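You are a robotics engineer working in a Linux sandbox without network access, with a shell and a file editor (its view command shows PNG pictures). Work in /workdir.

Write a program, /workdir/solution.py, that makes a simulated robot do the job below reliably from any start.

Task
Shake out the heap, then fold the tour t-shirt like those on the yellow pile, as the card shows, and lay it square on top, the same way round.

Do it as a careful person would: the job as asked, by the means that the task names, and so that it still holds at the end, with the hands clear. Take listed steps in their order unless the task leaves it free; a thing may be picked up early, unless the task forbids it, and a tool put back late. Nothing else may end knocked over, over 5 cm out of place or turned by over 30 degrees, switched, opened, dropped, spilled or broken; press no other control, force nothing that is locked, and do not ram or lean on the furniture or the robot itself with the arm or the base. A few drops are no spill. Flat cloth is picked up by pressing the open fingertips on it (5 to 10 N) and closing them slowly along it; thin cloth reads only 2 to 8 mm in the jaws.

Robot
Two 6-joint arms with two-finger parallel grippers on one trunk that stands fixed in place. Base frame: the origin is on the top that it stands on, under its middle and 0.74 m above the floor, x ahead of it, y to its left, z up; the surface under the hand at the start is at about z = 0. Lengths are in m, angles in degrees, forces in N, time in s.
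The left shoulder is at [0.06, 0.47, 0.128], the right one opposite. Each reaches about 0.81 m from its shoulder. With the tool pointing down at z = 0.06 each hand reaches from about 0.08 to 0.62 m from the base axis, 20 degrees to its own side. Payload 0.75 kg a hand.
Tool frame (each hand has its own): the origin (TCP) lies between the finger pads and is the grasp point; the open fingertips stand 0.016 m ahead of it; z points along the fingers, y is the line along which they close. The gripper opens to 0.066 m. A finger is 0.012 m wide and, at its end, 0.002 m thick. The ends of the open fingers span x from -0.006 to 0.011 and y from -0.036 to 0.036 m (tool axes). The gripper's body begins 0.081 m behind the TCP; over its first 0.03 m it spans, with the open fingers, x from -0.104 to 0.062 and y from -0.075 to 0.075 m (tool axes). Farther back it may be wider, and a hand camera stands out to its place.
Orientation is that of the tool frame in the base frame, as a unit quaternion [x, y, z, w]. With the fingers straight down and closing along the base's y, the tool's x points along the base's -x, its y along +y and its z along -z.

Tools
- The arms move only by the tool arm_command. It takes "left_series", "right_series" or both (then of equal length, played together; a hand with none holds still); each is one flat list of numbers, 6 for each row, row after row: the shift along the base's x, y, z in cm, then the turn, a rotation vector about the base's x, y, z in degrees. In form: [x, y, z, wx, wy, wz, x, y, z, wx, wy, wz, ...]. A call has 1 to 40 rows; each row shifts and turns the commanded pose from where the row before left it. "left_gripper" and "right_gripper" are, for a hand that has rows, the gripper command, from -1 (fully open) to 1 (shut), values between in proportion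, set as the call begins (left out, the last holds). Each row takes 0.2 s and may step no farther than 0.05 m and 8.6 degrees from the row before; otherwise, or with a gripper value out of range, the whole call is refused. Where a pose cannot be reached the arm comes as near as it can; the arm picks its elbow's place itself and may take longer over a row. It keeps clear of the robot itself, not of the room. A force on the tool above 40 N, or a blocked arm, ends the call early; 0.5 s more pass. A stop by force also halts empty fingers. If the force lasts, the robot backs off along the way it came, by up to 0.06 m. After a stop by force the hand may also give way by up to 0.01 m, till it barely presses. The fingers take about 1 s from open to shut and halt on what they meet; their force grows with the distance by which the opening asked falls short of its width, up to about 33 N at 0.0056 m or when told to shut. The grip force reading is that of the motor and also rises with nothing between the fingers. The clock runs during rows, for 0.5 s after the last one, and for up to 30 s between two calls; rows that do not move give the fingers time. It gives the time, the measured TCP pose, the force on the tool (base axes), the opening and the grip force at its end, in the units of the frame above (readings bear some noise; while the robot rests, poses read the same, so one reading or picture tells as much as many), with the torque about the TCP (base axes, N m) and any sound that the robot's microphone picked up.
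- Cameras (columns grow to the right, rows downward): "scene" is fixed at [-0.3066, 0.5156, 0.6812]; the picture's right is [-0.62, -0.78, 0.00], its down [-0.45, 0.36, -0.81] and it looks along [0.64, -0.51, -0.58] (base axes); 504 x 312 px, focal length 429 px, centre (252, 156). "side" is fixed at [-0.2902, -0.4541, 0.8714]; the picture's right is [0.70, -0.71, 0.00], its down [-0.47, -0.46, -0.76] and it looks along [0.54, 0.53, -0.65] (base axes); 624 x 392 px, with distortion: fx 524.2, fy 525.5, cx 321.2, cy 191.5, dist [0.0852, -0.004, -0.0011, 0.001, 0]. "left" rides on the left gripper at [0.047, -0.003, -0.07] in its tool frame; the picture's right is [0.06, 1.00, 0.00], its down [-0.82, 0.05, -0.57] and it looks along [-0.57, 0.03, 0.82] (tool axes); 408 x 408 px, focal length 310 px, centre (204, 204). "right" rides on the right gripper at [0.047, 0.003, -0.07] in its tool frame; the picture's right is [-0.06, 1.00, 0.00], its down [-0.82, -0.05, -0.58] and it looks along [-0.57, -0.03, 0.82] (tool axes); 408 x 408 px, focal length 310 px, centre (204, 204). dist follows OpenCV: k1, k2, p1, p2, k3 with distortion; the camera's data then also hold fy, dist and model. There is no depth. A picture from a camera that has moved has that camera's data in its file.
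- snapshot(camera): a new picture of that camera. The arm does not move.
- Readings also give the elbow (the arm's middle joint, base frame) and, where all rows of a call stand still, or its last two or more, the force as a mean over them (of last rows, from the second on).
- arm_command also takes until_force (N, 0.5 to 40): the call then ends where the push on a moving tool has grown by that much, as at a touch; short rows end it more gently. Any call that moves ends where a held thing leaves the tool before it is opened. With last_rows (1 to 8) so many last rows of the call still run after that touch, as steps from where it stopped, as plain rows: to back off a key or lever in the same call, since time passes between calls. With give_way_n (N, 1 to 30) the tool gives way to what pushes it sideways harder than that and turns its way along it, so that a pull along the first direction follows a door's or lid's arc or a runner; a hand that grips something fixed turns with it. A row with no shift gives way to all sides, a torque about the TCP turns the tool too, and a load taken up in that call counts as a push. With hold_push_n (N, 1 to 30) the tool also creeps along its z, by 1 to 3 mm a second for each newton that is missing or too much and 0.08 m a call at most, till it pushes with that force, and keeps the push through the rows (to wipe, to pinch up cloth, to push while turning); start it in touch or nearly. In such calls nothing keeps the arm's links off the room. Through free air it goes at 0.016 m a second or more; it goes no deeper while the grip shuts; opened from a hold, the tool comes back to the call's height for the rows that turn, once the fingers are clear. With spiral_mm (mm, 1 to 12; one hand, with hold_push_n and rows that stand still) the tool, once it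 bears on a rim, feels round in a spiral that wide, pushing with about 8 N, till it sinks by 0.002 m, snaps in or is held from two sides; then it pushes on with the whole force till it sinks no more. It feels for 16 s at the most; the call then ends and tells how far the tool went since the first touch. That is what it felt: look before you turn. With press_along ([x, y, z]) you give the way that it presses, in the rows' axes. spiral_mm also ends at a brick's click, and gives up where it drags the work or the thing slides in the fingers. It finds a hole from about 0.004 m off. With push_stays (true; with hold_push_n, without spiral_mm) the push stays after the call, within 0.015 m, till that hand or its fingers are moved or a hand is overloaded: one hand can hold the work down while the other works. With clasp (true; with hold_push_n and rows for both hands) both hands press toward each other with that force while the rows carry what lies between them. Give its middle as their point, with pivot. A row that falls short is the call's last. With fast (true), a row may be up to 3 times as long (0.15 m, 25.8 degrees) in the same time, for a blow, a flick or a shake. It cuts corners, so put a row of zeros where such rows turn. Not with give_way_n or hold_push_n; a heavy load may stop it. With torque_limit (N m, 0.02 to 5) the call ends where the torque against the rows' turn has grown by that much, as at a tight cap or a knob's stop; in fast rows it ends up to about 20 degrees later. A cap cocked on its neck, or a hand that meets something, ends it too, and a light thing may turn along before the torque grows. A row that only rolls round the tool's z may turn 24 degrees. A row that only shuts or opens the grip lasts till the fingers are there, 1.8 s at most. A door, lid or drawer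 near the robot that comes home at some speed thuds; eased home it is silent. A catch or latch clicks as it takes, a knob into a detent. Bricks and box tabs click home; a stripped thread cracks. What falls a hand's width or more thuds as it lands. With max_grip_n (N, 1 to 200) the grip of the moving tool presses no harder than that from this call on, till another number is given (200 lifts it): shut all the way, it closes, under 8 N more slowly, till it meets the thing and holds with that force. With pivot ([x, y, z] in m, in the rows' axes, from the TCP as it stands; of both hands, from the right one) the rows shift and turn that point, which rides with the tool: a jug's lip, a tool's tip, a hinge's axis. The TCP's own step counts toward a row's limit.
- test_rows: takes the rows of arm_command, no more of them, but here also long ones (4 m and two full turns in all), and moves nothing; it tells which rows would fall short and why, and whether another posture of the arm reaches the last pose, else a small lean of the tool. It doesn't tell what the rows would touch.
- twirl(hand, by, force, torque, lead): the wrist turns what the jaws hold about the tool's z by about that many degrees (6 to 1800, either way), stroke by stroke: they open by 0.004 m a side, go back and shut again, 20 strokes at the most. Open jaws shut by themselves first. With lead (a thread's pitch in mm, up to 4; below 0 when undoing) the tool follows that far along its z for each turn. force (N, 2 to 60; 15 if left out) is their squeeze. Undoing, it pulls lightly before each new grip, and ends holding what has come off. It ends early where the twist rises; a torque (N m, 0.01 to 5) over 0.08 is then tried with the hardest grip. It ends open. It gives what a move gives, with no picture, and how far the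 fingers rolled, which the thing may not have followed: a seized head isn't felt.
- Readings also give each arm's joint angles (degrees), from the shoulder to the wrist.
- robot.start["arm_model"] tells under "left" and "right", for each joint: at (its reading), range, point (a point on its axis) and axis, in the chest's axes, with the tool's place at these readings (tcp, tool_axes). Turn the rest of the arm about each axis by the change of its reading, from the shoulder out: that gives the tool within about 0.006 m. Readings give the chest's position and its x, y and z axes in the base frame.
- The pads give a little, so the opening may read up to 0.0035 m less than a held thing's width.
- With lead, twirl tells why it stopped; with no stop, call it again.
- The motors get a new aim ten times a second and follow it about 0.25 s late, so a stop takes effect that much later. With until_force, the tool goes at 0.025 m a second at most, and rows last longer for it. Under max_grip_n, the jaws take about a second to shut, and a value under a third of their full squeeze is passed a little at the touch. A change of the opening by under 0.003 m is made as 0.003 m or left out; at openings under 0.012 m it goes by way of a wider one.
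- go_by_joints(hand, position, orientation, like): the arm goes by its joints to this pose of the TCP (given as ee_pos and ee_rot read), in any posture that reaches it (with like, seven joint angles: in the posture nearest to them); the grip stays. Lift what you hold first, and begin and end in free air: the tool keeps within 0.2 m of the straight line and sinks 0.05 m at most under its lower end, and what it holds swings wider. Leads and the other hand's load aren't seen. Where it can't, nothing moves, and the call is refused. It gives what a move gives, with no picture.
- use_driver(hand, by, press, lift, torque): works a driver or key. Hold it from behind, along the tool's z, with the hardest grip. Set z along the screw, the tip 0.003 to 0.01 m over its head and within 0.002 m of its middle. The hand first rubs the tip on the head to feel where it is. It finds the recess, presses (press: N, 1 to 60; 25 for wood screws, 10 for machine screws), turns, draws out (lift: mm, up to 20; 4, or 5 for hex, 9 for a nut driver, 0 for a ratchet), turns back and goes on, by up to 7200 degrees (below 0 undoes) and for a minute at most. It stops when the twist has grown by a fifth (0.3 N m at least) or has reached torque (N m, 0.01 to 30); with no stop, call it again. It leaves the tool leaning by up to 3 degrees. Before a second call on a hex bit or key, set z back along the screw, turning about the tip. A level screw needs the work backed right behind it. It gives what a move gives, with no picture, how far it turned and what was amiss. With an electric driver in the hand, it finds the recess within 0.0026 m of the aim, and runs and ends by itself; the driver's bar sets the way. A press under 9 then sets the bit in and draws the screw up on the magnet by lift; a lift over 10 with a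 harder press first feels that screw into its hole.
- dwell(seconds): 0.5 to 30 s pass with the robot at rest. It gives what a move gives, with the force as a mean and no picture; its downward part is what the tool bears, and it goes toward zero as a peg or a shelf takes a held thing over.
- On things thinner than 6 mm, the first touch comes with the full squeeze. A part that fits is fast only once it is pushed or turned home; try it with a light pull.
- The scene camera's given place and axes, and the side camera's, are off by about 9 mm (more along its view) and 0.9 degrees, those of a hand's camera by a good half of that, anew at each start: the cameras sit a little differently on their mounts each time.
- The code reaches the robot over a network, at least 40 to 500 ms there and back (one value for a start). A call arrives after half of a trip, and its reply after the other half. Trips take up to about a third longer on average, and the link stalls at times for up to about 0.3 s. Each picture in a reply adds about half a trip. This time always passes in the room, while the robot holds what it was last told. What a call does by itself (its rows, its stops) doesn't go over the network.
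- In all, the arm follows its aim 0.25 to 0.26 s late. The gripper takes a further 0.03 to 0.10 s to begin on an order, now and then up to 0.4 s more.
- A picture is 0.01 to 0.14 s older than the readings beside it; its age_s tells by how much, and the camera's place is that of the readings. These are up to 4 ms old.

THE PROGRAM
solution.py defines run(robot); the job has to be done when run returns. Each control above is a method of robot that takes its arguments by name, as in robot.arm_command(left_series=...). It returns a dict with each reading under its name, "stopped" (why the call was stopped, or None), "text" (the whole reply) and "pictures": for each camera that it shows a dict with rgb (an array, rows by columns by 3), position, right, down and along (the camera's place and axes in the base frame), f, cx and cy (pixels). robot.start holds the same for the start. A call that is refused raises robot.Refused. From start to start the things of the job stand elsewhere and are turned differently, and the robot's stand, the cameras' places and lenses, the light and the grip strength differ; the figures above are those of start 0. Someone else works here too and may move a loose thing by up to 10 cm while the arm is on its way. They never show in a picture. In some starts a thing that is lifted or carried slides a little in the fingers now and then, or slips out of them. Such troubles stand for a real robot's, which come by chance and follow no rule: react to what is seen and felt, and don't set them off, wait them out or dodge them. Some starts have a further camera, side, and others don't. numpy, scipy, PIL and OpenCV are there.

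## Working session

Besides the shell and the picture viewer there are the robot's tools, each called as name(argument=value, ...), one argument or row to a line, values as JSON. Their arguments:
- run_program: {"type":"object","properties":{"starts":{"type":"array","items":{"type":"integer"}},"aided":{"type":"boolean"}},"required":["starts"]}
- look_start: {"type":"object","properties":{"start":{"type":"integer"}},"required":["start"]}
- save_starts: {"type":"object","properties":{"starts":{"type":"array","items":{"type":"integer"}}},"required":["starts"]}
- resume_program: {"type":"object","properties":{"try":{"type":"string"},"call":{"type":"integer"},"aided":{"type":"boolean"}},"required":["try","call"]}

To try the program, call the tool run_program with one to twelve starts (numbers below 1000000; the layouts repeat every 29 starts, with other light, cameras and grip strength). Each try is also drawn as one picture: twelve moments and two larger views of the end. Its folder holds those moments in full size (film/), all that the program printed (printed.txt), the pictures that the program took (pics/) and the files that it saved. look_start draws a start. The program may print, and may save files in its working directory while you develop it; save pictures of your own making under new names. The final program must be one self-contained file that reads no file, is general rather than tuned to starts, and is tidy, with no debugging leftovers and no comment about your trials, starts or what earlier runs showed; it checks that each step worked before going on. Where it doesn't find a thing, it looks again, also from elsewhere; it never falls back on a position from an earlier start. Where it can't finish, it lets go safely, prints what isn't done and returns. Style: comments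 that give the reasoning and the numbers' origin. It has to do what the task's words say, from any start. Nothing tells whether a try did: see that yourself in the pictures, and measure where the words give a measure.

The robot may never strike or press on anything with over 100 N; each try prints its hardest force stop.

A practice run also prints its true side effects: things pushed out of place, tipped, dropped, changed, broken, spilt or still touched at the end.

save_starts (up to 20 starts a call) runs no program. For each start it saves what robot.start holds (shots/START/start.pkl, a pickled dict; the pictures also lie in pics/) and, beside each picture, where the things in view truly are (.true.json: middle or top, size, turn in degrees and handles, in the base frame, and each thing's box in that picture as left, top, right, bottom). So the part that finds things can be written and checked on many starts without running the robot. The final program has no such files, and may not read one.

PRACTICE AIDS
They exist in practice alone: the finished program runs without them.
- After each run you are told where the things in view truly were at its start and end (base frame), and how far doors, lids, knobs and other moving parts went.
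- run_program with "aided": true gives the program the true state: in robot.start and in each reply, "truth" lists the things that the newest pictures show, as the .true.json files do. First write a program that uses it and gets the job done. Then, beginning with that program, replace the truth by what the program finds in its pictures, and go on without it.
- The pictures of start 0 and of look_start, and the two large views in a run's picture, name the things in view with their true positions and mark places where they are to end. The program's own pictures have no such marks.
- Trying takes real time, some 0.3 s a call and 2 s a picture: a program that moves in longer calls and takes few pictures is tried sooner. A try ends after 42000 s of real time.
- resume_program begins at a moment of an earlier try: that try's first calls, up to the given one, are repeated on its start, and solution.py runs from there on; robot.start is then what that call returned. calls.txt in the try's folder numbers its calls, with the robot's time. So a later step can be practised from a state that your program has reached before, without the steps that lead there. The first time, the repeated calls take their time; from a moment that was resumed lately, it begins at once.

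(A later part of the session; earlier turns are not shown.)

```bash
cd /workdir; cat src/30_arms.py src/70_job.py src/78_run.py
```

```text
# -------------------------------------------------------------------- room

class Room:
    """What the arms have to keep clear of: card, pile, table, the cameras' post and each other."""
    MARGIN, APART = 0.012, 0.02     # from things, and between the arms, of which both may stray
    # Balls (x, y, z, radius in tool axes) that fill the gripper's extents as described.
    GRIPPER = np.array([[0, -0.053, -0.098, 0.022], [0, 0.053, -0.098, 0.022], [0.037, 0, -0.1, 0.025],
                        [-0.078, 0, -0.103, 0.027], [-0.04, 0, -0.108, 0.03], [0, 0, -0.115, 0.037],
                        [0, 0, -0.16, 0.037], [0, -0.035, -0.045, 0.016], [0, 0.035, -0.045, 0.016]])
    # Radii below and above 8 cm; those of an arm's foot take in the margin that the robot keeps from it.
    POST, ARM_FOOT = (0.05, 0.025), (0.118, 0.092)
    # Small steps of a pose that count alike: leaning is preferred to leaving the place.
    STEPS = np.diag([0.0005, 0.0005, 0, 1, 1, 0])[[0, 1, 3, 4]]

    def __init__(self, solid=((9.0, 9.0, 0.0),)):
        self.solid = cKDTree(solid)

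    def balls(self, hand, pose):
        axes = axes_of(hand, pose)
        elbow, wrist = links(hand, joints(hand, pose[:3], axes))[:2]
        return (np.vstack([pose[:3] + self.GRIPPER[:, :3] @ axes.T, np.linspace(wrist, elbow, 10)]),
                np.r_[self.GRIPPER[:, 3], np.full(10, 0.035)])

    def gap(self, poses):
        """The least clearance of one or both arms; the fingertips themselves may touch."""
        balls = {h: self.balls(h, p) for h, p in poses.items()}
        gaps = []
        for hand, (points, radii) in balls.items():
            xy, z = points[:, :2], points[:, 2]
            post = length(xy) - np.where(z < 0.08, *self.POST)
            foot = np.where(z < 0.19, length(xy - SHOULDER[hand][:2]) - np.where(z < 0.08, *self.ARM_FOOT), 1)
            gaps.append((np.min([post, foot, z, self.solid.query(points)[0]], axis=0) - radii).min())
        return min(*gaps, self.between(*balls.values()))

    @staticmethod
    def between(first, second=None):
        return (length(first[0][:, None] - second[0]) - first[1][:, None] - second[1]).min() if second else np.inf

    def cleared(self, poses, movable):
        """The poses, with those of the movable hands leaned and shifted till they are in reach and clear."""
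        poses = {h: eased(h, p) if h in movable else p for h, p in poses.items()}
        for _ in range(12):
            gap = self.gap(poses)
            if gap > self.MARGIN - 0.002:
                break
            gains = np.array([[self.gap({**poses, h: eased(h, poses[h] + s)}) - gap for s in self.STEPS]
                              for h in movable])
            if not gains.any():
                break
            steps = gains * min((self.MARGIN - gap) / (gains**2).sum(), 8 / abs(gains).max())
            poses.update({h: eased(h, poses[h] + s @ self.STEPS) for h, s in zip(movable, steps)})
        return poses


# -------------------------------------------------------------------- arms

ROW = 0.2                           # seconds
PLAIN_ROW, FAST_ROW = (0.049, 8.4), (0.147, 25.0)     # a little under the limits of a row
BRISK, CALM = 0.45, 0.24            # speeds in m/s


class Arms:
    """Both arms, with the poses that they were last sent to, all in true (calibrated) terms."""

    def __init__(self, robot):
        self.robot, self.reply = robot, robot.start
        self.calibration = Calibration(set(robot.start["pictures"]) | set(HANDS))
        self.room = Room()
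        self.opening = {h: robot.start[h + "_width"] for h in HANDS}
        self.aim, self.pose, self.adrift, self.stopped = {}, {}, set(), None
        self.take_readings(HANDS)

    def take_readings(self, hands):
        """After a stop the robot aims at where its hands are, and so must the next rows."""
        for hand in hands:
            self.aim[hand] = (np.array(self.reply[hand + "_ee_pos"], float),
                              Rotation.from_quat(self.reply[hand + "_ee_rot"]).as_matrix())
        self.update_poses()

    def update_poses(self):
        self.pose = {h: pose_of(h, *self.calibration.true_tool(h, *self.aim[h])) for h in HANDS}

    def width(self, hand):
        return self.reply[hand + "_width"]

    def sag(self, hand):
        """How far a hand hangs under its aim: up to 2.5 cm when its arm is stretched out."""
        return self.aim[hand][0][2] - self.reply[hand + "_ee_pos"][2]

    def bears(self, hand):
        """The upward force on a hand, which has the joints' friction in it."""
        return self.reply[hand + "_force"][2]

    def holds(self, hand):
        """Empty shut jaws read 0, and cloth in them 2 mm or more."""
        return self.opening[hand] == 0 and self.width(hand) > 0.0007

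    def move(self):
        return Move(self)

    def go(self, poses, openings=None):
        """Move through free air; after a stop, once more by a higher way."""
        if self.move().to(poses).run(openings):
            self.move().by(UP * 0.1, poses).to(poses).run()

    def rows_for(self, paths, hands):
        """The aims that make the hands follow their paths, the rows between these, and whether they are fast."""
        aims = {h: [self.aim[h]] + [self.calibration.reading_for(h, p[:3], axes_of(h, p)) for p in paths[h][1:]]
                for h in hands}
        rows = np.array([[np.r_[b[0] - a[0], turn_vector(b[1] @ a[1].T)] for a, b in zip(aim, aim[1:])]
                         for aim in aims.values()])
        steps = np.stack([length(rows[..., :3]), length(rows[..., 3:])], axis=-1).max(axis=0)
        parts = np.maximum(np.ceil((steps / FAST_ROW).max(axis=1)), 1).astype(int)
        rows = np.repeat(rows / parts[:, None], parts, axis=1) * [100, 100, 100, 1, 1, 1]
        calls = [{h + "_series": r[first:first + 40].ravel().round(4).tolist() for h, r in zip(hands, rows)}
                 for first in range(0, rows.shape[1], 40)]
        return aims, calls, bool((steps > PLAIN_ROW).any())

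    def in_reach(self, paths, hands):
        """Whether the robot itself finds that it can follow the paths."""
        return "fall short" not in self.robot.test_rows(**self.rows_for(paths, hands)[1][0])["text"]

    def play(self, paths, openings):
        """Run one row for each pose of the paths; returns why the robot stopped, if it did."""
        hands = [h for h in HANDS if h in openings or np.ptp(paths[h], axis=0).any()] or HANDS
        aims, calls, fast = self.rows_for(paths, hands)
        options = {h + "_gripper": 1 - 2 * w / FULL_OPENING for h, w in openings.items()}
        if fast:
            options["fast"] = True
        for series in calls:
            self.reply = self.robot.arm_command(**series, **options)
            self.opening.update(openings)
            # A row that falls short ends the call for both hands, just as a stop does.
            self.stopped = self.reply["stopped"] or ("out of reach" in self.reply["text"] and "a hand fell short")
            if self.stopped:
                self.adrift.update(hands)
                self.take_readings(hands)
                return self.stopped
        for hand in hands:
            self.aim[hand], self.pose[hand] = aims[hand][-1], paths[hand][-1]
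            if hand in self.adrift and self.pose[hand][2] > 0.1:
                self.anchor(hand)
        return None

    def anchor(self, hand):
        """A stop shifts all later rows by what the hand lagged; a move by joints sets the aim right again."""
        pos, axes = self.aim[hand]
        try:
            self.reply = self.robot.go_by_joints(
                hand=hand, position=pos.tolist(), orientation=Rotation.from_matrix(axes).as_quat().tolist(),
                like=np.insert(joints(hand, pos, axes) * SENSE[hand], 2, 0).tolist())
            self.adrift.discard(hand)
        except self.robot.Refused:
            self.take_readings([hand])


class Move:
    """Legs of a movement of both hands, gathered so that they run without a halt between them."""

    def __init__(self, arms):
        self.arms = arms
        self.paths = {h: [arms.pose[h]] for h in HANDS}
        self.last = dict(arms.pose)

    def to(self, goals, speed=BRISK, rows=None):
        """A straight leg to a pose, or to a point with the fingers as they are, for each hand named."""
        room, named = self.arms.room, list(goals)
        self.last.update({h: np.r_[g, self.last[h][len(g):]] for h, g in goals.items()})
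        first = {h: path[-1] for h, path in self.paths.items()}
        final = room.cleared({**first, **{h: self.last[h] for h in named}}, named)
        steps = {h: final[h] - first[h] for h in HANDS}
        if rows is None:
            rows = max(int(np.ceil(max(length(s[:3]) / (speed * ROW), length(s[3:]) / 21, 0.1)))
                       for s in steps.values())
        for k in range(1, rows + 1):
            poses = room.cleared({h: first[h] + steps[h] * k / rows for h in HANDS}, named)
            for hand in HANDS:
                self.paths[hand].append(poses[hand])
        return self

    def straight(self, goals, rows):
        """A leg to poses that are known to be in reach and clear, which are kept to exactly."""
        for hand, path in self.paths.items():
            path += list(np.linspace(path[-1], goals.get(hand, path[-1]), rows + 1)[1:])
        self.last.update(goals)
        return self

    def by(self, shift, hands=HANDS, speed=BRISK, rows=None):
        return self.to({h: self.last[h][:3] + shift for h in hands}, speed, rows)

    def wait(self, seconds):
        for path in self.paths.values():
            path += [path[-1]] * round(seconds / ROW)
        return self

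    def in_reach(self):
        return self.arms.in_reach(self.paths, HANDS)

    def run(self, openings=None):
        return self.arms.play(self.paths, openings or {})


def fingertips(axes, opening):
    """The corners of both fingers' ends, from the TCP."""
    return np.array([[x, y * opening / 2, TIP] for x in (-0.004, 0.008) for y in (-1, 1)]) @ axes.T


def touching(hand, point, axes, opening):
    """The pose with the middle between the fingertips over a point and the lowest of them at its height."""
    tips = fingertips(axes, opening)
    return pose_of(hand, point - at(tips.mean(axis=0), tips[:, 2].min()), axes)


def raised(pose, height):
    return pose + [0, 0, height, 0, 0, 0]


def viewing(hand, point, target, roll):
    """The pose at point, near the roll given, that shows the target just clear of the fingertips."""
    offset, camera = MOUNT[hand]
    axes = axes_of(hand, place(point, roll=roll))
    for _ in range(3):
        sight = unit(target - point - axes @ offset)
        axes = turn(np.degrees(np.cross(axes @ camera @ unit((0, -0.2, 1)), sight))) @ axes
    pose = pose_of(hand, point, axes)
    pose[5] = roll
    return pose
# --------------------------------------------------------------------- job

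# Poses from which the two hand cameras together see all of the table between pile, card and edge.
LOOK = {"left": place((0.37, 0.31, 0.49), 38, -9, -162), "right": place((0.18, -0.04, 0.48), 48, 24, 148)}
LEFT_LOOK = place((0.22, 0.26, 0.55), 46, -18, -153)      # the most that the left one sees alone
PARK = {"left": place((0.35, 0.42, 0.3), roll=-90), "right": place((0.28, -0.33, 0.3), roll=90)}
# Views of the table with much lean and roll between them, which the calibration needs.
SURVEY = {"left": [place((0.3, 0.3, 0.25), -20), place((0.33, 0.1, 0.22), -10), place((0.33, 0.1, 0.22), roll=-80),
                   place((0.2, 0.2, 0.42), 30, 0, -165), place((0.45, 0.44, 0.42), 35, 0, -165), LOOK["left"]],
          "right": [place((0.3, -0.35, 0.25), -20), place((0.3, -0.2, 0.22), -10), place((0.3, -0.2, 0.22), roll=80),
                    place((0.33, -0.17, 0.42), 30, 0, 165), place((0.1, -0.22, 0.42), 30, 0, 165), LOOK["right"]]}
JOB_SECONDS = 300       # the job takes about so long, and is given three times as much


class Job:
    """The robot's arms, eyes and hands, and what they have found on the table."""

    def __init__(self, robot):
        self.arms = Arms(robot)
        self.eyes, self.hands = Eyes(self.arms), Hands(self.arms)
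        self.table = None
        self.undone = "the shirt is neither spread, folded nor on the pile"
        self.last_look = None, []       # the arms' reply at the last look, and its pictures

    def check_time(self, needed=0):
        if self.arms.reply["time_s"] + needed > 3 * JOB_SECONDS:
            raise TimeoutError("the time that was set for the job is up")

    def tour(self):
        """Pictures of the whole table by the hand cameras."""
        pictures = []
        for poses in zip(*SURVEY.values()):
            self.arms.go(dict(zip(HANDS, poses)), {h: FULL_OPENING for h in HANDS})
            pictures += self.eyes.snap(*HANDS)
        return pictures

    def survey(self):
        """Calibrate, and find the pile, the card and the free table."""
        pictures, fixed = self.tour(), self.eyes.snap(*self.eyes.fixed)
        calibration = Calibration(self.arms.calibration.errors)
        matches, miss = calibration.fit([calibration.correct(p) for p in pictures + fixed])
        if matches < 200 or miss > CELL:
            raise Trouble("the cameras do not agree on the table")
        self.arms.calibration = calibration
        self.arms.update_poses()
        self.eyes.learn_wood(pictures + fixed)
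        top = self.eyes.top(pictures)
        # The pile covers more of the table than the heap does, and shows its print.
        places = [GRID[mask].mean(axis=0) for mask in patches(top.yellow) if area(mask) > 0.015]
        table = Table(self.find_pile(places), top)
        if table.spare < -0.03:     # a sleeve's tip may curl up against something by that much
            raise Trouble("there is no room within both arms' reach to lay the shirt flat")
        if abs(wrap(table.pile.lie.way)) > 60:
            raise Trouble("the pile is so turned that the arms would have to cross over it")
        self.table, self.arms.room = table, table.room

    def find_pile(self, places):
        """Look at each place from two sides, and from two more if need be."""
        for xy in places:
            pictures = []
            for picture in self.views_of(xy):
                pictures.append(picture)
                try:
                    pile = Pile(self.eyes, pictures)
                except Trouble:
                    continue
                if 0.8 * SHIRT_LENGTH < 2 * pile.length < 1.2 * SHIRT_LENGTH:
                    return pile
        raise Trouble("the pile is not found")

    def check_pile(self):
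        """Whether the pile's own print shows; if that has moved, the pile is measured again."""
        old = self.table.pile
        pictures, label = self.print_near(old.lie.origin)
        if label is None or abs(label[2] - old.height) > 0.008:
            return False
        if length(label - old.label) > 0.01:
            pile = Pile(self.eyes, pictures)
            # Where the shirt touches the pile they look like one, and only the print's shift is known.
            if max(abs(pile.width - old.width), abs(pile.length - old.length)) > 0.01:
                pile.width, pile.length = old.width, old.length
                pile.lie = Lie(old.lie.origin + (label - old.label)[:2], old.lie.way)
            self.table = Table(pile, self.table.top)
            self.arms.room = self.table.room
        return True

    def print_near(self, xy, least=2):
        """At least so many pictures of a place, and the middle of the print that they show there, or None."""
        pictures = []
        for picture in self.views_of(xy):
            pictures.append(picture)
            label = Pile.find_label(self.eyes, pictures)
            if label is not None and len(pictures) >= least:
                break
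        return pictures, label

    def beside_pile(self, pictures, z=0.003):
        """The largest piece of cloth that the pictures show beside the pile, or None; a scrap does not count."""
        top = self.eyes.top(pictures, z)
        found = patches(top.yellow & ~self.table.pile.mask(0.015))
        return Patch(found[0], top) if found and area(found[0]) > 0.002 else None

    def shirt_in(self, pictures, z=0.003):
        patch = self.beside_pile(pictures, z)
        if patch is None:
            raise Trouble("the shirt is not in sight")
        return patch

    def overview(self):
        """Let go and take pictures from above, unless nothing has moved since the last ones."""
        if self.last_look[0] is not self.arms.reply:
            self.hands.let_go()
            self.arms.go(LOOK, {h: FULL_OPENING for h in HANDS})
            self.last_look = self.arms.reply, self.eyes.snap(*HANDS)
        return self.last_look[1]

    def look(self, z=0.003):
        """The shirt, whose edges lie at about the height z, as seen from above or else from all round."""
        return self.beside_pile(self.overview(), z) or self.shirt_in(self.tour(), z)

    def look_past_right_hand(self):
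        """Let go with the left hand only, and look at the shirt with its camera."""
        self.hands.let_go(["left"])
        self.arms.go({"left": LEFT_LOOK}, {"left": FULL_OPENING})
        return self.shirt_in(self.eyes.snap("left", *self.eyes.fixed))

    def views_of(self, xy):
        """Pictures of a place on the pile by the right hand's camera, from one side after the other."""
        self.hands.let_go()
        for shift in ((0.08, 0.02), (-0.06, 0.0), (0.02, 0.08), (0.06, -0.06)):
            pose = viewing("right", at(xy + shift, 0.38), at(xy, 0.04), 160)
            self.arms.go({"left": PARK["left"], "right": pose}, {"right": FULL_OPENING})
            yield self.eyes.snap("right")[0]
# -------------------------------------------------------------- all in turn

MOST_FAILURES = 8


def attempt(job, spreader, stacker, again):
    """Spread, fold and stack the shirt, from wherever it lies."""
    job.hands.put_down()
    job.check_time()
    if job.table is None:
        job.survey()
    # After a failure the shirt may lie on the pile and hide its print.
    elif again and not job.check_pile() and (stacker.lifted or not job.beside_pile(job.overview())):
        job.check_time(JOB_SECONDS)
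        stacker.lifted = False
        job.undone = "the shirt is neither spread, folded nor on the pile"
        spreader.stretch(retried(lambda _: spreader.take_back()))
    stacker.lifted = False
    lie, folder = spreader.spread(), Folder(job)
    job.undone = "the shirt is neither folded nor on the pile"
    way = folder.fold_sides(lie).way
    way = retried(lambda _: folder.fold_hem(way))
    job.undone = "the shirt is not on the pile"
    stacker.stack(way)


def run(robot):
    job = Job(robot)
    spreader, stacker, reason = Spreader(job), Stacker(job), None
    for failures in range(MOST_FAILURES):
        try:
            attempt(job, spreader, stacker, failures > 0)
            reason = None
            break
        except TimeoutError as error:
            reason = error
            break
        # The last three come of outlines that make no sense; the next attempt begins with a new look.
        except (Trouble, robot.Refused, ValueError, IndexError, cv2.error) as error:
            reason = error
    job.hands.put_down()
    job.arms.go(PARK)
    if reason:
        print(f"Not done: {job.undone} ({reason}).")
```

```bash
cd /workdir; cat src/74_fold.py src/76_stack.py src/50_table.py
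```

```text
# ----------------------------------------------------------------- folding

TAPER = 0.020       # each side is folded in this much more at the hem, where a narrow flap would spring back
SIDE_LOOP = {"right": -0.005, "left": 0.01}   # cloth that a fold's rounding takes up
STRIP_EDGE, BUNDLE_EDGE = 0.005, 0.01       # the heights at which the folded edges are seen
FOLD_LEAN = 45      # fingers that point back lay the cloth that they hold down forward
HEM_SHORT = 0.035   # the hem is laid this far below the collar, which leaves the shoulders bare for the next pinch
HEM_GRIP, HEM_END = 0.026, 0.022        # how far inside the hem it is pinched, and how high it is let go
FOLD_ROOM = 0.018   # carrying the hem over draws the fold this much toward the collar
COLLAR_Y = 0.10     # the right hand can pinch the bundle upright up to here
DRAG_HEIGHT, DRAG_LOSS = 0.2, 0.074     # dragged from so high, the sagging strip spans so much less than its length
WIDTH_SLACK = 0.018     # the card's limit for the size


class Folder:
    """Folds the flat shirt as the card shows: the sides with the sleeves in, then the hem to the collar."""

    def __init__(self, job):
        self.job, self.arms, self.hands = job, job.arms, job.hands
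        self.half = job.table.pile.width / 2 + 0.0025      # the pile's lower shirts stand out a little under the top one

    def half_at(self, v):
        """Half the width that the strip is to have so far from the hem."""
        return self.half - TAPER * (1 - v / 0.455)

    def fold_side(self, guess, side):
        """Take hem corner and sleeve tip, draw them out, and carry them in an arc to their mirror images in the fold."""
        hands, seen = self.hands, Spread(self.job.look(), guess)
        lie = seen.lie
        if min(seen.showing[h, side] for h in HANDS) < 0.2:
            raise Trouble("a corner of the shirt does not show")
        hands.pinch({h: seen.spot(h, side, lie.way) for h in HANDS})
        first, ways, normal = {}, {}, unit((0.455, -TAPER))
        for hand in HANDS:
            # The tip that is seen lies 5 mm inside the pattern's, as the cloth's corners are rounded.
            # One that lies farther in may be slack or tucked under, so it is drawn out part of the way.
            due = 0.6 * (CORNER[hand] - 0.005 * OUTWARD[hand]) + 0.4 * lie.local(seen.tips[hand, side]) * (side, 1)
            first[hand] = hands.held[hand] + lie.place(due * (side, 1)) - seen.tips[hand, side]
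            inner = due - CORNER_GRIP * OUTWARD[hand]
            mirrored = inner - normal * (2 * (inner - (self.half_at(0), 0)) @ normal - SIDE_LOOP[hand])
            ways[hand] = lie.place(mirrored * (side, 1)) - first[hand]
        move = self.arms.move()
        for angle in np.linspace(0, np.pi, 10):
            # A half circle would be 0.5 of the way high; a lower arc leaves slack, so the body is not dragged.
            made = (1 - np.cos(angle)) / 2
            move.to({h: hands.carrying(h, first[h] + made * way, 0.012 + 0.004 * made + 0.36 * length(way) * np.sin(angle),
                                       -2 * made * hands.skew(h, lie.way), -unit(way) * FOLD_LEAN * made)
                     for h, way in ways.items()}, rows=1 if angle else 2)
        move.run()
        hands.check(*HANDS)
        return lie

    def fold_sides(self, lie):
        """The near side goes first: drawing it out takes up what slack the laying has left."""
        near = retried(lambda _: self.fold_side(lie, -1))
        seen = Spread(self.job.look(), near)
        u, v = seen.lie.local(seen.patch.points).T
        if any(abs(np.min(u[abs(v - at_v) < 0.04], initial=0) + self.half_at(at_v)) > 0.04 for at_v in (0.1, 0.25, 0.4)):
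            raise Trouble("the first side is not folded along its line")
        return retried(lambda _: self.fold_side(seen.lie, 1))

    def strip(self, way):
        """The shirt with both sides in; its upper half will show, and its lower half has to fit under that."""
        strip = Oblong(self.job.look(STRIP_EDGE), way)
        spare = 2 * self.half - strip.widths
        # A lower half that is much narrower than planned is a thick roll, which would show as a hump.
        narrow = np.mean(2 * self.half_at(strip.stations[:4]) - strip.widths[:4]) > WIDTH_SLACK + 0.005
        if (abs(strip.length - SHIRT_LENGTH) > 0.025 or narrow or spare.min() < -WIDTH_SLACK
                or spare[5:].min() > WIDTH_SLACK or spare[5:].max() > 2.5 * WIDTH_SLACK):
            raise Trouble("the sides are not folded to the pile's width")
        return strip

    def collar_goal(self, lie):
        """Where along the strip the collar is to be drawn: toward the right arm, as far as the pile allows."""
        table = self.job.table
        v = SHIRT_LENGTH - (lie.place((0, SHIRT_LENGTH))[1] - COLLAR_Y) / lie.axes[1, 1]
        across = np.linspace(-self.half, self.half, 9)
        while v < SHIRT_LENGTH / 2 and sample(table.space, lie.place(
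                np.c_[across, np.full(9, v - (SHIRT_LENGTH + HEM_SHORT) / 2 + FOLD_ROOM)])).min() < 0:
            v += 0.005
        return v

    def collar_found(self, strip, guess):
        """The middle of the strip's collar end after it has been dragged, as the fixed cameras see it."""
        edge = strip.lie.local(strip.patch.edge) - (0, strip.length)
        end = Outline(edge[edge[:, 1] > -0.08][::2], (strip.patch.normals @ strip.lie.axes)[edge[:, 1] > -0.08][::2])
        patch = self.job.shirt_in(self.job.eyes.snap(*self.job.eyes.fixed), STRIP_EDGE + 0.002)
        found = end.refined(guess, patch)
        return found.origin if end.agreement(found, patch).mean() > 0.2 else guess.origin

    def fold_hem(self, way):
        """Draw the strip back by its hem till the right hand can reach the collar, then fold it in half."""
        hands, strip = self.hands, self.strip(way)
        lie, across = strip.lie, strip.widths[0] / 2 - 0.026
        spots = {h: edge_spot(lie.place((side * across, strip.ends_at(side * across)[0])), lie.way + 180, HEM_GRIP, 0.002)
                 for h, side in zip(HANDS, (-1, 1))}
        hands.pinch(spots)

        def pair(v, z, leans=(0.0, 0.0)):
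            return hands.pair(lie.place((0, v)), lie.way + 90, 2 * across, z, leans=leans)

        top = self.collar_goal(lie)
        back = top - (strip.length - HEM_GRIP) + DRAG_LOSS
        move = self.arms.move().to(pair(0.01, 0.06), CALM).to(pair(0.3 * back, 0.85 * DRAG_HEIGHT), CALM)
        move.to(pair(back, DRAG_HEIGHT), CALM).run()
        hands.check(*HANDS)
        # The dragged strip lies along the line from the hands to the collar, where v begins from now on.
        collar = self.collar_found(strip, Lie(lie.place((0, top)), lie.way))
        lie = Lie(collar, heading(collar - lie.place((0, back))))
        fold, last = -strip.length / 2, -HEM_SHORT - HEM_GRIP
        leans = np.array([backward_lean(h, at(lie.place((side * across, last)), HEM_END), lie.way, FOLD_LEAN)
                          for h, side in zip(HANDS, (-1, 1))])
        move = self.arms.move().to(pair(fold, 0.185), CALM)
        for angle in np.linspace(0, np.pi / 2, 8)[1:]:
            # The powers flatten the quarter circle, which leaves slack, so the fold is not dragged.
            move.to(pair(fold + (last - fold) * np.sin(angle)**1.3, HEM_END + (0.185 - HEM_END) * np.cos(angle)**1.3,
                         leans * np.sin(angle)), rows=1)
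        move.run()
        hands.check(*HANDS)
        hands.let_go(sweep=at(0.03 * lie.axes[:, 1], 0))
        return lie.way
# ---------------------------------------------------------------- stacking

BUNDLE_U = 0.058        # the bundle is held beside the collar, so far from its middle line
HEM_DEPTHS = (0.033, 0.042, 0.026)      # how much of the hem the pinch takes, try by try
BOTH_HALVES = 0.005     # the jaws read up to 4.5 mm on one half of the bundle, and 6 mm or more on both
SHRINK = 0.018          # carrying and laying shorten the bundle by so much
SIZE_SLACK = 0.022      # the task allows 2.5 cm, and an outline is seen to about 3 mm
STACK_END = 0.026       # the fingertips let go so high over the pile, at the middle of the bundle's thickness
STACK_SWEEP = 0.04      # the flap in the jaws is some 4.5 cm long; a sweep of this length rolls half of it out
LEAN_DRIFT = 0.0005     # the bundle ends so far across the pile for each degree that the left fingers lean across it
PRINT_AHEAD = 0.007     # the bundle's fold is rounder than those of the pile, which leaves its print farther from it
TAUT = 0.004            # hands that lean together sag together, so they are sent this much farther apart
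# Over the pile the fingers lean toward each other: 20 degrees or more, and the left ones up to 45 to reach so far.
# Cloth that was pinched less slanted than that is twisted toward the middle, which bunches the collar.
SLANT = {"left": -48, "right": 32}


class Laid:
    """What is seen of the shirt on the pile, in the pile's axes."""

    def __init__(self, job):
        pile = job.table.pile
        pictures, label = job.print_near(pile.lie.origin, 3)
        if label is None:
            raise Trouble("the print does not show on top")
        uv = pile.lie.local(job.eyes.top(pictures, (label[2] + pile.height) / 2).cloth_at(label).points)
        self.out = np.r_[-uv.min(axis=0), uv.max(axis=0)] - np.tile((pile.width / 2, pile.length / 2), 2)
        self.offset = pile.lie.local(label[:2]) - (0, pile.lie.local(pile.label[:2])[1] + PRINT_AHEAD)
        self.thickness = label[2] - pile.height
        self.uv, self.z = relief(pictures, pile.lie, (pile.width / 2 - 0.01, pile.length / 2 - 0.01),
                                 pile.height + np.arange(0, 0.09, CELL))
        self.level = np.nanmedian(self.z[abs(self.uv[..., 1]) < 0.04])      # of the chest

    def flap(self, height):
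        """The points of the largest part near the collar that stands higher than the chest by so much, or None."""
        found = patches(shrink((self.z > self.level + height) & (self.uv[..., 1] > 0.02), 1))
        return self.uv[found[0]] if found and area(found[0]) > 0.0004 else None

    def square(self):
        return max(abs(self.offset).max(), self.out.max()) < SIZE_SLACK and self.thickness < 0.05


class Stacker:
    """Lays the folded shirt on the pile, and checks how it lies there."""

    def __init__(self, job):
        self.job, self.arms, self.hands = job, job.arms, job.hands
        self.lifted = False     # whether the shirt has been on its way to the pile
        self.aim = np.zeros(2)      # makes up for how far off an earlier laying ended

    def lift(self, lie, size, grip):
        """Pinch both halves at the collar end, size from the fold; returns the move that lifts them."""
        hands, pile, hanging = self.hands, self.job.table.pile, size - grip
        opening = np.clip(grip - 0.012, 0.04, FULL_OPENING)
        spots = {h: Step(lie.place((side * BUNDLE_U, hanging)), lie.way, opening, SLANT[h])
                 for h, side in zip(HANDS, (1, -1))}
        hands.pinch(bound_for(spots, {h: pile.lie.place((side * BUNDLE_U, 0.07)) for h, side in zip(HANDS, (-1, 1))}))
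        if min(map(self.arms.width, HANDS)) < BOTH_HALVES:
            raise Missed("a hand has only one half of the bundle")
        self.lifted = True
        move = self.arms.move()
        # Going back toward the fold while rising peels the bundle off without dragging it.
        for share, z in ((1.0, 0.05), (0.7, 0.7 * hanging), (0.35, hanging + 0.09)):
            move.to(hands.pair(lie.place((0, share * hanging)), lie.way - 90, 2 * BUNDLE_U, z), CALM)
        return move

    def over_pile(self, uv, z, lean=FOLD_LEAN, sags=(0.0, 0.0)):
        """Poses with the fingers pointing back from the pile's collar, and the jaws flat on the cloth."""
        pile = self.job.table.pile
        ahead = pile.lie.axes[:, 1]
        return self.hands.pair(pile.lie.place(self.aim + uv), pile.lie.way + 90, 2 * BUNDLE_U + TAUT,
                               pile.height + z + np.mean(sags), sags[0] - sags[1], -lean * ahead, least_apart=20,
                               closing=at(ahead, -np.tan(np.radians(lean))))

    def lay(self, move, hanging):
        """Set the hanging bundle down fold first and go on toward the pile's collar, which brings the print up."""
        # The fold's rounding ends 8 mm beyond the length that hung. Setting it
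        # down a little too far back leaves the last bit to be drawn straight.
        lie, fold = self.job.table.pile.lie, 0.008 - self.job.table.pile.length / 2
        first, last = fold - 0.013, fold + hanging
        across = axes_of("left", self.over_pile((0, last), STACK_END)["left"])[:2, 2] @ lie.axes[:, 0]
        u = -LEAN_DRIFT * max(np.degrees(np.arcsin(across)) - 20, 0)
        move.to(self.over_pile((u, 0.08), hanging + 0.06, 0), CALM).to(self.over_pile((u, first), hanging + 0.04), CALM).run()
        self.hands.check(*HANDS)
        # From hands that are not level the bundle would hang askew.
        sags = [self.arms.sag(h) for h in HANDS]
        move = self.arms.move().to(self.over_pile((u, first), hanging + 0.04, sags=sags), rows=1).wait(2 * ROW)
        move.to(self.over_pile((u, first), hanging - 0.015, sags=sags), rows=2)
        for made in np.linspace(0, 1, 9)[1:]:
            z = STACK_END + (hanging - 0.015 - STACK_END) * (1 - made)**0.9
            move.to(self.over_pile((u, first + made * (last - first)), z, sags=sags), rows=1)
        move.run()
        self.hands.check(*HANDS)
        self.hands.let_go(sweep=at(STACK_SWEEP * lie.axes[:, 1], 0))

    def carry(self, way, depth):
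        """Take the bundle from the table to the pile."""
        bundle, pile = Oblong(self.job.look(BUNDLE_EDGE), way), self.job.table.pile
        size = np.mean([bundle.ends_at(side * BUNDLE_U)[1] for side in (1, -1)])
        if (max(abs(size - SHRINK - pile.length), abs(bundle.widths.max() - pile.width)) > SIZE_SLACK
                or bundle.widths.min() < pile.width - 2 * SIZE_SLACK):
            raise Trouble("the folded shirt is not of the pile's size")
        self.job.check_pile()
        # The hem's place follows from the bundle's length; the fold's rounding takes up 1 cm.
        grip = np.clip(2 * size - SHIRT_LENGTH + 0.01, 0.015, 0.06) + depth
        self.lay(self.lift(bundle.lie, size, grip), size - grip)

    def brush(self, flap, level):
        """Roll a flap toward the collar with trailing fingertips, which clear the chest and so do not drag it."""
        lie, opening = self.job.table.pile.lie, 0.036
        axes = turn(at(lie.axes[:, 0], 0) * -20) @ rz(lie.way) @ DOWN
        u, first = np.clip(flap[:, 0].mean(), -0.07, 0.07), flap[:, 1].min() - 0.02

        def pose(v, height):
            return {"right": touching("right", at(lie.place((u, v)), level + height), axes, opening)}

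        self.arms.go(pose(first, 0.05), {"right": opening})
        sag = self.arms.sag("right")
        # Beyond the hem that lies under it, the shirt falls off by 1.5 cm.
        move = self.arms.move().to(pose(first, 0.005 + sag), rows=2).wait(ROW).to(pose(0.14, sag - 0.008), CALM / 2)
        move.by(UP * 0.08, ["right"]).run()

    def stack(self, way):
        retried(lambda depth: self.carry(way, depth), HEM_DEPTHS)
        self.job.undone = "the shirt does not lie neatly on the pile"
        laid = Laid(self.job)
        # What the jaws held was doubled back, and does not always spring open.
        for _ in range(3):
            if laid.flap(0.01) is not None:
                self.brush(laid.flap(0.01), laid.level)
                laid = Laid(self.job)
        if not laid.square():
            self.aim -= 0.7 * np.clip(laid.offset, -0.03, 0.03)
            raise Trouble("the shirt is not square on the pile")
        if laid.flap(0.015) is not None:
            raise Trouble("the collar stands up")
# ---------------------------------------------------------- shirt and table

# The flat shirt in metres, as measured from above: u across from the middle, v up from the hem.
HEM, SLEEVE, SEAM = np.array([0.168, 0.0]), np.array([0.271, 0.365]), np.array([0.165, 0.437])
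SHIRT_LENGTH = 0.472
COLLAR = [(0.063, SHIRT_LENGTH), (0.025, 0.459)]
SHIRT = Shape([HEM, (0.168, 0.285), (0.218, 0.272), SLEEVE, SEAM, *COLLAR])
PRINT = np.array([0.0, 0.318])


class Pile:
    """The folded shirts: how the top one lies (v toward its collar), its size and its height."""

    def __init__(self, eyes, pictures):
        self.label = self.find_label(eyes, pictures)
        if self.label is None:
            raise Trouble("the pile's print is not seen")
        self.height = self.label[2]
        patch = eyes.top(pictures, self.height).cloth_at(self.label)
        centre, sides, angle = cv2.minAreaRect(patch.outline.astype(np.float32))
        # The print sits toward the fold, away from the collar.
        quarter = max(range(4), key=lambda k: toward(angle + 90 * k) @ (centre - self.label[:2]))
        self.length, self.width = sides[quarter % 2], sides[1 - quarter % 2]
        # The corners are rounded, so the sides lie some 3 mm inside the rectangle round them.
        u, v = self.width / 2 - 0.004, self.length / 2 - 0.003
        self.lie = Shape([(u, -v), (u, v)]).refined(Lie(centre, angle + 90 * quarter), patch)

    @staticmethod
    def find_label(eyes, pictures):
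        """The point, 1.5 to 12 cm above the table, at which most sight lines to a print meet, or None."""
        lines = [(p.pos, unit(p.rays(pixel))) for p in pictures for pixel in eyes.prints(p, 0.04)]
        origins, rays = np.reshape(lines, (-1, 2, 3)).transpose(1, 0, 2)
        across = np.eye(3) - rays[:, :, None] * rays[:, None]

        def meeting(used):
            return np.linalg.solve(across[used].sum(axis=0), np.einsum("kij,kj->i", across[used], origins[used]))

        points = [meeting([i, j]) for i in range(len(rays)) for j in range(i) if rays[i] @ rays[j] < 0.98]
        groups = [length(np.einsum("kij,kj->ki", across, p - origins)) < 0.005 for p in points if 0.015 < p[2] < 0.12]
        return meeting(max(groups, key=sum)) if max(map(sum, groups), default=0) > 1 else None

    def mask(self, margin):
        return polygon(self.lie.place(np.array([[1, 1], [1, -1], [-1, -1], [-1, 1]])
                                      * (self.width / 2 + margin, self.length / 2 + margin)))


class Table:
    """Where the table is free, and the place on it at which the shirt can lie flat."""

    def __init__(self, pile, top):
        self.pile, self.top = pile, top
        free = top.seen.copy()
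        for mask in patches(top.yellow):
            free |= mask
        free = shrink(grow(free, 6), 4) & ~pile.mask(0.006)
        self.space = distance_to(~free) - distance_to(free)
        # What hides the wood beyond the work area is the card, which leans back by 20 degrees.
        card = ~free & ~pile.mask(0.02) & (GRID[..., 0] > 0.4) & (abs(GRID[..., 1]) < 0.4)
        foot = GRID[::4, ::4][card[::4, ::4]]
        self.room = Room([at(p + (0.34 * z, 0), z) for z in np.arange(0, 0.28, 0.018) for p in foot]
                         + [at(p, pile.height) for p in GRID[::4, ::4][pile.mask(0)[::4, ::4]]])
        self.spare, self.layout = self.find_layout()

    def find_layout(self):
        """The room to spare round the flat shirt, and its place.

        The hem goes toward the right arm, which has to reach its corners, the sleeves to the left arm.
        """
        cloth = np.vstack([SHIRT.points[::2], np.mgrid[-0.1:0.11:0.05, 0.05:0.41:0.05].reshape(2, -1).T])
        origins = np.mgrid[0.16:0.36:0.005, -0.12:0.1:0.005].reshape(2, -1).T
        found = []
        for way in range(74, 107, 4):
            points = origins[:, None] + Lie((0, 0), way).place(cloth)
            spare = sample(self.space, points).min(axis=1)
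            # Within 14 cm of its own shoulder the left hand could not take the near sleeve.
            sleeves = origins + Lie((0, 0), way).place(SLEEVE * (-1, 1))
            spare = np.minimum(spare, length(sleeves - SHOULDER["left"][:2]) - 0.14)
            worth = np.minimum(spare, 0.025) + 0.2 * np.minimum(spare, 0.05) - 0.1 * origins[:, 1] - abs(way - 92) / 3000
            found.append((worth.max(), spare[worth.argmax()], Lie(origins[worth.argmax()], way)))
        return max(found, key=lambda f: f[0])[1:]
```

```bash
cd /workdir/dev; cat r47.py; echo ------; cat r48.py; echo ------; cat r49.py; echo ------; cat goH.py; echo -----; cat lib.py
```

```text
# all side lays: type, pinch slants, before / after
from r5 import *
def lays(rounds=('021','022','024','025')):
  rows=[]
  for r in rounds:
    for n in lanes(r):
      G=L(n,r); prev=None; rel=None; pin={}; sp_prev=None; spots=None; cur=None; pile=None
      for k,t,w,a,rep in G:
        if k!='note': continue
        if a[0]=='pile': pile=rep; T=-1; hung=None
        if a[0]=='tilt': T=rep['k']
        if a[0]=='hung': hung=rep
        if a[0]=='spots': spots=rep['spots']
        if a[0]=='pinch': pin.update({h:(rep['pose'][h],spots[h],rep['w'][h]) for h in rep['w']})
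        if a[0]=='release': rel=rep
        if a[0]=='spread':
            if cur is not None and 'after' not in cur: cur['after']=rep
            sp_prev=rep
        if a[0]=='look' and rep.get('truth') and 'own_corners' in rep['truth']:
            tr=rep['truth']
            if a[1]=='spread' and rel is not None and rel['w']['left']>0 and rel['w']['right']>0 and rel['w']['left']<.01 and len(pin)==2 and prev:
                tip=lambda h,p:(p[:3]+TIP*axes_of(h,p)[:,2])[:2]
                l,q=tip('left',rel['pose']['left']),tip('right',rel['pose']['right']); sp=length(l-q)
                if sp<.42 and l[0]>.42:
                    C=np.array(tr['own_corners'])[:,:2]; i=length(C-l).argmin(); j=length(C-q).argmin()
                    pl,pr=tip('left',pin['left'][0]),tip('right',pin['right'][0]); line=heading(pl-pr)
                    kind='first' if prev[0]=='keep' else 'same' if (pl[0]>.38 and pr[0]>.33 and abs(wrap(line-80))<30) else 'flip' if (pl[0]<.25 and pr[0]<.25 and pl[1]>pr[1]) else 'other'
                    d=dict(T=T,hung=hung,r=r,n=n,t=t,kind=kind,ij=(i,j),before=prev[1],tr=tr,span=sp,pspan=length(pl-pr),sb=sp_prev,pl=pl,pr=pr,l=l,q=q,pile=pile,rel=rel,pin=dict(pin))
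                    for h in HANDS:
                        R=axes_of(h,pin[h][0]); d['skew'+h[0]]=wrap(2*(heading(R[:,1])-line-90))/2; d['lean'+h[0]]=np.degrees(np.arcsin(R[:2,2]@toward(line)))
                    rows.append(d); cur=d
            if a[1] in('spread','keep'): prev=(a[1],tr); rel=None if a[1]=='spread' else rel
  return rows
if __name__=='__main__':
    rows=lays(); pickle.dump([{k:v for k,v in d.items() if k!='pile'} for d in rows],open('/tmp/lays2.pkl','wb'))
------
# defects after side lays vs slant
from r5 import *
rows=pickle.load(open('/tmp/lays2.pkl','rb'))
out=[]
for d in rows:
    if d['ij'] not in((2,1),(3,0)) or 'after' not in d: continue
    i,j=d['ij']; C=np.array(d['tr']['own_corners'])[:,:2]; B=np.array(d['before']['own_corners'])[:,:2]
    lie=Lie(*d['after']['lie']); 
    if abs(wrap(lie.way-90))>30: continue
    uv=lambda p:lie.local(p)*1e3
    fh=uv(C[j])-(168,0); nh=uv(C[1-j])-(-168,0); fs=uv(C[i])-(271,365); ns=uv(C[5-i])-(-271,365); nk=uv(np.array(d['tr']['neck'][:2]))-(0,459)
    # true corner relative to the pinch: along outward diag
    sp=d['pin']['right'][1]; 
    tuck0=None
    if 'inner' in sp:
        line=heading(d['pl']-d['pr']); f=Lie(sp['inner'],line); tuck0=f.local(B[j])*1e3
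    sl=d['skewr']-d['leanr']
    out.append(dict(d,fh=fh,nh=nh,fs=fs,ns=ns,nk=nk,t0=tuck0,sl=sl))
pickle.dump(out,open('/tmp/lays3.pkl','wb'))
def show(sel,name):
    if not sel: return
    a=lambda k:np.array([d[k] for d in sel])
    print('%-22s n%3d open %.0f->%.0f  P95 %.2f | nearhem>40: %.2f  mean'%(name,len(sel),100*np.mean([d['before']['lies_open'] for d in sel]),100*np.mean([d['tr']['lies_open'] for d in sel]),np.mean([d['tr']['lies_open']>=.945 for d in sel]),np.mean(length(a('nh'))>40)),a('nh').mean(0).round(),'| farhem',a('fh').mean(0).round(),'| nearsl>35 %.2f'%np.mean(length(a('ns'))>35),'farsl>25 %.2f'%np.mean(length(a('fs'))>25),'neck>15 %.2f'%np.mean(a('nk')[:,1]<-15))

good=lambda d:d['t0'] is not None and length(d['t0']*((-1,1) if d['kind']=='flip' else (1,1))-(17,-17))<16
for kind in('first','flip','same'):
    for T in(-1,0,1,2): show([d for d in out if d['kind']==kind and d['T']==T],'%s T%d'%(kind,T))
for g in(1,0):
    for T in(-1,0,1,2): show([d for d in out if d['kind']!='first' and good(d)==g and d['T']==T],'true%d T%d'%(g,T))
------
from r5 import *
out=pickle.load(open('/tmp/lays3.pkl','rb')); last=None
for d in out:
    if (d['r'],d['n'])!=last: print('\n%s %d:'%(d['r'],d['n']),end=' '); last=d['r'],d['n']
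    t=d['t0']*((-1,1) if d['kind']=='flip' else (1,1))-(17,-17) if d['t0'] is not None else (0,0)
    print('%s%s%.0f%s%s%s%s'%({'first':'1','same':'s','flip':'F','other':'o'}[d['kind']],'' if d['kind']=='first' else '(%.0f,%.0f)'%tuple(t),d['tr']['lies_open']*100,'h' if length(d['nh'])>40 else '','n' if length(d['ns'])>35 else '','f' if length(d['fs'])>25 else '','c' if d['nk'][1]<-15 else ''),end=' ')
------
LANES={}
def mm(x): return (np.asarray(x)*1e3).round().astype(int).tolist()
def after(cls,name,fn,before=None):
    f=getattr(cls,name)
    def w(s,*a,**k):
        if before: before(s,*a)
        r=f(s,*a,**k)
        if fn: fn(s,r,*a)
        return r
    setattr(cls,name,w)
def watch(J,R):
    """notes and extra pictures"""
    H,A,E=J.hands,J.arms,J.eyes; pinch,let_go=H.pinch,H.let_go; J.stage='spread'; J.why=0; tr=lambda:R.truth.get('tour t-shirt')
    def stage(n): return lambda *a:setattr(J,'stage',n if isinstance(n,str) else n(*a))
    def pinch2(spots):
        if J.why: R.note('say',J.why); J.why=0
        R.note('spots',spots={h:vars(s) for h,s in spots.items()})
        try: pinch(spots)
        finally: R.note('pinch',w={h:A.width(h) for h in spots},pose=dict(A.pose))
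        if J.stage in('hem','stack','mend'): E.snap(*spots)
    def let_go2(hs=HANDS,sweep=None):
        if any(A.holds(h) for h in HANDS):
            R.note('release',w={h:A.width(h) for h in HANDS},pose=dict(A.pose))
            if J.stage in('hem','stack','mend'): E.snap(*HANDS,*E.fixed)
        let_go(hs,sweep)
    H.pinch,H.let_go=pinch2,let_go2
    def looked(s,r,*a):
        if J.fresh:
            if J.stage!='spread': E.snap(*E.fixed)
            R.note('look',J.stage,truth=tr())
    after(Job,'overview',looked,lambda s,*a:setattr(J,'fresh',J.last_look[0] is not A.reply))
    after(Job,'look_past_right_hand',lambda *a:R.note('look','keep',truth=tr()))
    after(Calibration,'fit',lambda s,r,*a:setattr(J,'fit',r))
    def surveyed(*a):
        p=J.table.pile; R.note('cal',fit=J.fit,errors=A.calibration.errors,wood=E.wood)
        R.note('pile',origin=p.lie.origin,way=p.lie.way,size=(p.width,p.length,p.height),label=p.label,layout=(J.table.layout.origin,J.table.layout.way),truth=dict(R.truth),space=J.table.space.astype(np.float16))
    after(Job,'survey',surveyed)
    after(Job,'print_near',lambda s,r,*a:R.note('label',label=r[1],n=len(r[0])))
    after(Job,'check_pile',lambda s,r:R.note('say','pile%d'%r))
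    after(Spread,'__init__',lambda s,*a:R.note('spread',matched=s.matched,rec=s.recognised,up=s.face_up,lie=(s.lie.origin,s.lie.way),area=area(s.patch.mask),showing=s.showing,flat=s.roughness()<1,rough=s.roughness()))
    after(Oblong,'__init__',lambda s,*a:(R.note('lie',lie=(s.lie.origin,s.lie.way),size=s.length,widths=s.widths),R.note('say','O%d%s'%(s.length*1e3,mm(s.widths[::4])))))
    for k in('by_a_side','by_a_sleeve','by_a_tip','take_back'): after(Spreader,k,None,lambda *a,k=k:setattr(J,'why',k[5:]))
    after(Spreader,'trail',lambda s,r,*a:(R.note('look','trail',truth=tr(),held=s.laid[0]),R.note('say','%d'%(1e3*length(r.inner-s.laid[0])))))
    after(Folder,'fold_side',stage(lambda s,r,g,side:'side%d'%side))
    after(Folder,'strip',stage('hem'))
    after(Folder,'collar_found',lambda s,r,st,g:(R.note('look','drag',truth=tr(),pose=dict(A.pose),collar=r,guess=g.origin),R.note('say','c%s'%mm(g.local(r)))))
    after(Stacker,'lift',None,stage('stack'))
    after(Spreader,'lay_by_ends',None,lambda s:R.note('say','ENDS'))
    cs=cuff_faces_right
    def cs2(patch,frame):
        u,v=frame.local(patch.points).T; reach=np.array([np.max(-u[abs(v-s)<.004],initial=0) for s in np.arange(-.23,.201,.005)]); st=(reach[10:]-reach[:-10])*(np.maximum(reach[10:],reach[:-10])>.21)
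        r=cs(patch,frame); R.note('say','%s%d/%d'%('A' if r else 'B',st.max()*1e3,st.min()*1e3)); return r
    globals()['cuff_faces_right']=cs2
    after(Arms,'in_reach',lambda s,r,*a:r or R.note('say','nr'))
    J.hung=0
    def hung(*a):
        if J.hung: J.hung=0; E.snap(*E.fixed); R.note('look','hang',truth=tr(),pose=dict(A.pose),w={h:A.width(h) for h in HANDS})
    after(Stacker,'lay',None,lambda *a:setattr(J,'hung',1)); after(Hands,'check',hung)
    f=Laid.__init__
    def measured(s,job):
        try:
            f(s,job); fl=[s.flap(h) for h in(.01,.015)]
            R.note('say','off%s th%d out%s fl%s'%(mm(s.offset),s.thickness*1e3,mm(s.out),[0 if x is None else round(len(x)*.04) for x in fl]))
        finally:
            E.snap(*E.fixed); R.note('look','laid',truth=tr(),all=dict(R.truth)); t=tr()
            if t: R.note('say','top%d'%(1e3*(t['top_z']-J.table.pile.height)))
    Laid.__init__=measured
    after(Stacker,'brush',None,lambda s,fl,lv:R.note('say','BRUSH%s'%mm(fl.mean(0))))
    rng=np.random.default_rng(int(time.time()*1e3)%2**31)
    def tilts(*a):
        k=int(rng.choice([0,1,2,2])); g=globals(); g['SHAKE_TILT'],g['LAY_TILT']=[(.10,.10),(.17,.10),(.17,.135)][k]; R.note('tilt',k=k); R.note('say','T%d'%k)
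    after(Spreader,'lay_by_side',None,tilts)
    hg=Spreader.hang
    def hang2(s,span,depth,squared):
        hg(s,span,depth,squared)
        if squared: E.snap('scene'); R.note('hung',truth=tr(),pose=dict(A.pose))
    Spreader.hang=hang2
def job(R):
    J=Job(R); watch(J,R); S,K=Spreader(J),Stacker(J)
    for n in range(20):
        try: attempt(J,S,K,n>0); R.note('say','DONE'); J.stage='spread'
        except TimeoutError as x: R.note('say','END '+str(x)); return
        except (Trouble,R.Refused,ValueError,IndexError,cv2.error) as x:
            import traceback
            R.note('trouble',text=str(x),tb=traceback.format_exc()); J.stage='spread'
def run(robot):
    import traceback
    cv2.setNumThreads(1); globals()['JOB_SECONDS']=2000
    R=Logged(robot); R.until=time.time()+265*60; V=LANES.get(int(os.getcwd().split('start')[-1].split('_')[0]),{}); globals().update(V); R.note('variant',V=V)
    try: job(R)
    except Exception: R.note('error',text=traceback.format_exc())
-----
import os
os.environ.setdefault('OPENBLAS_NUM_THREADS','1')
import glob,pickle,json,sys,time
for _f in sorted(glob.glob('/workdir/src/[1-8]*.py')): exec(compile(open(_f).read(),_f,'exec'))
np.set_printoptions(precision=3,suppress=True,linewidth=220)
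sys.path.insert(0,'/workdir/dev')
from m import mont
exec(open('/workdir/dev/logged.py').read())
```

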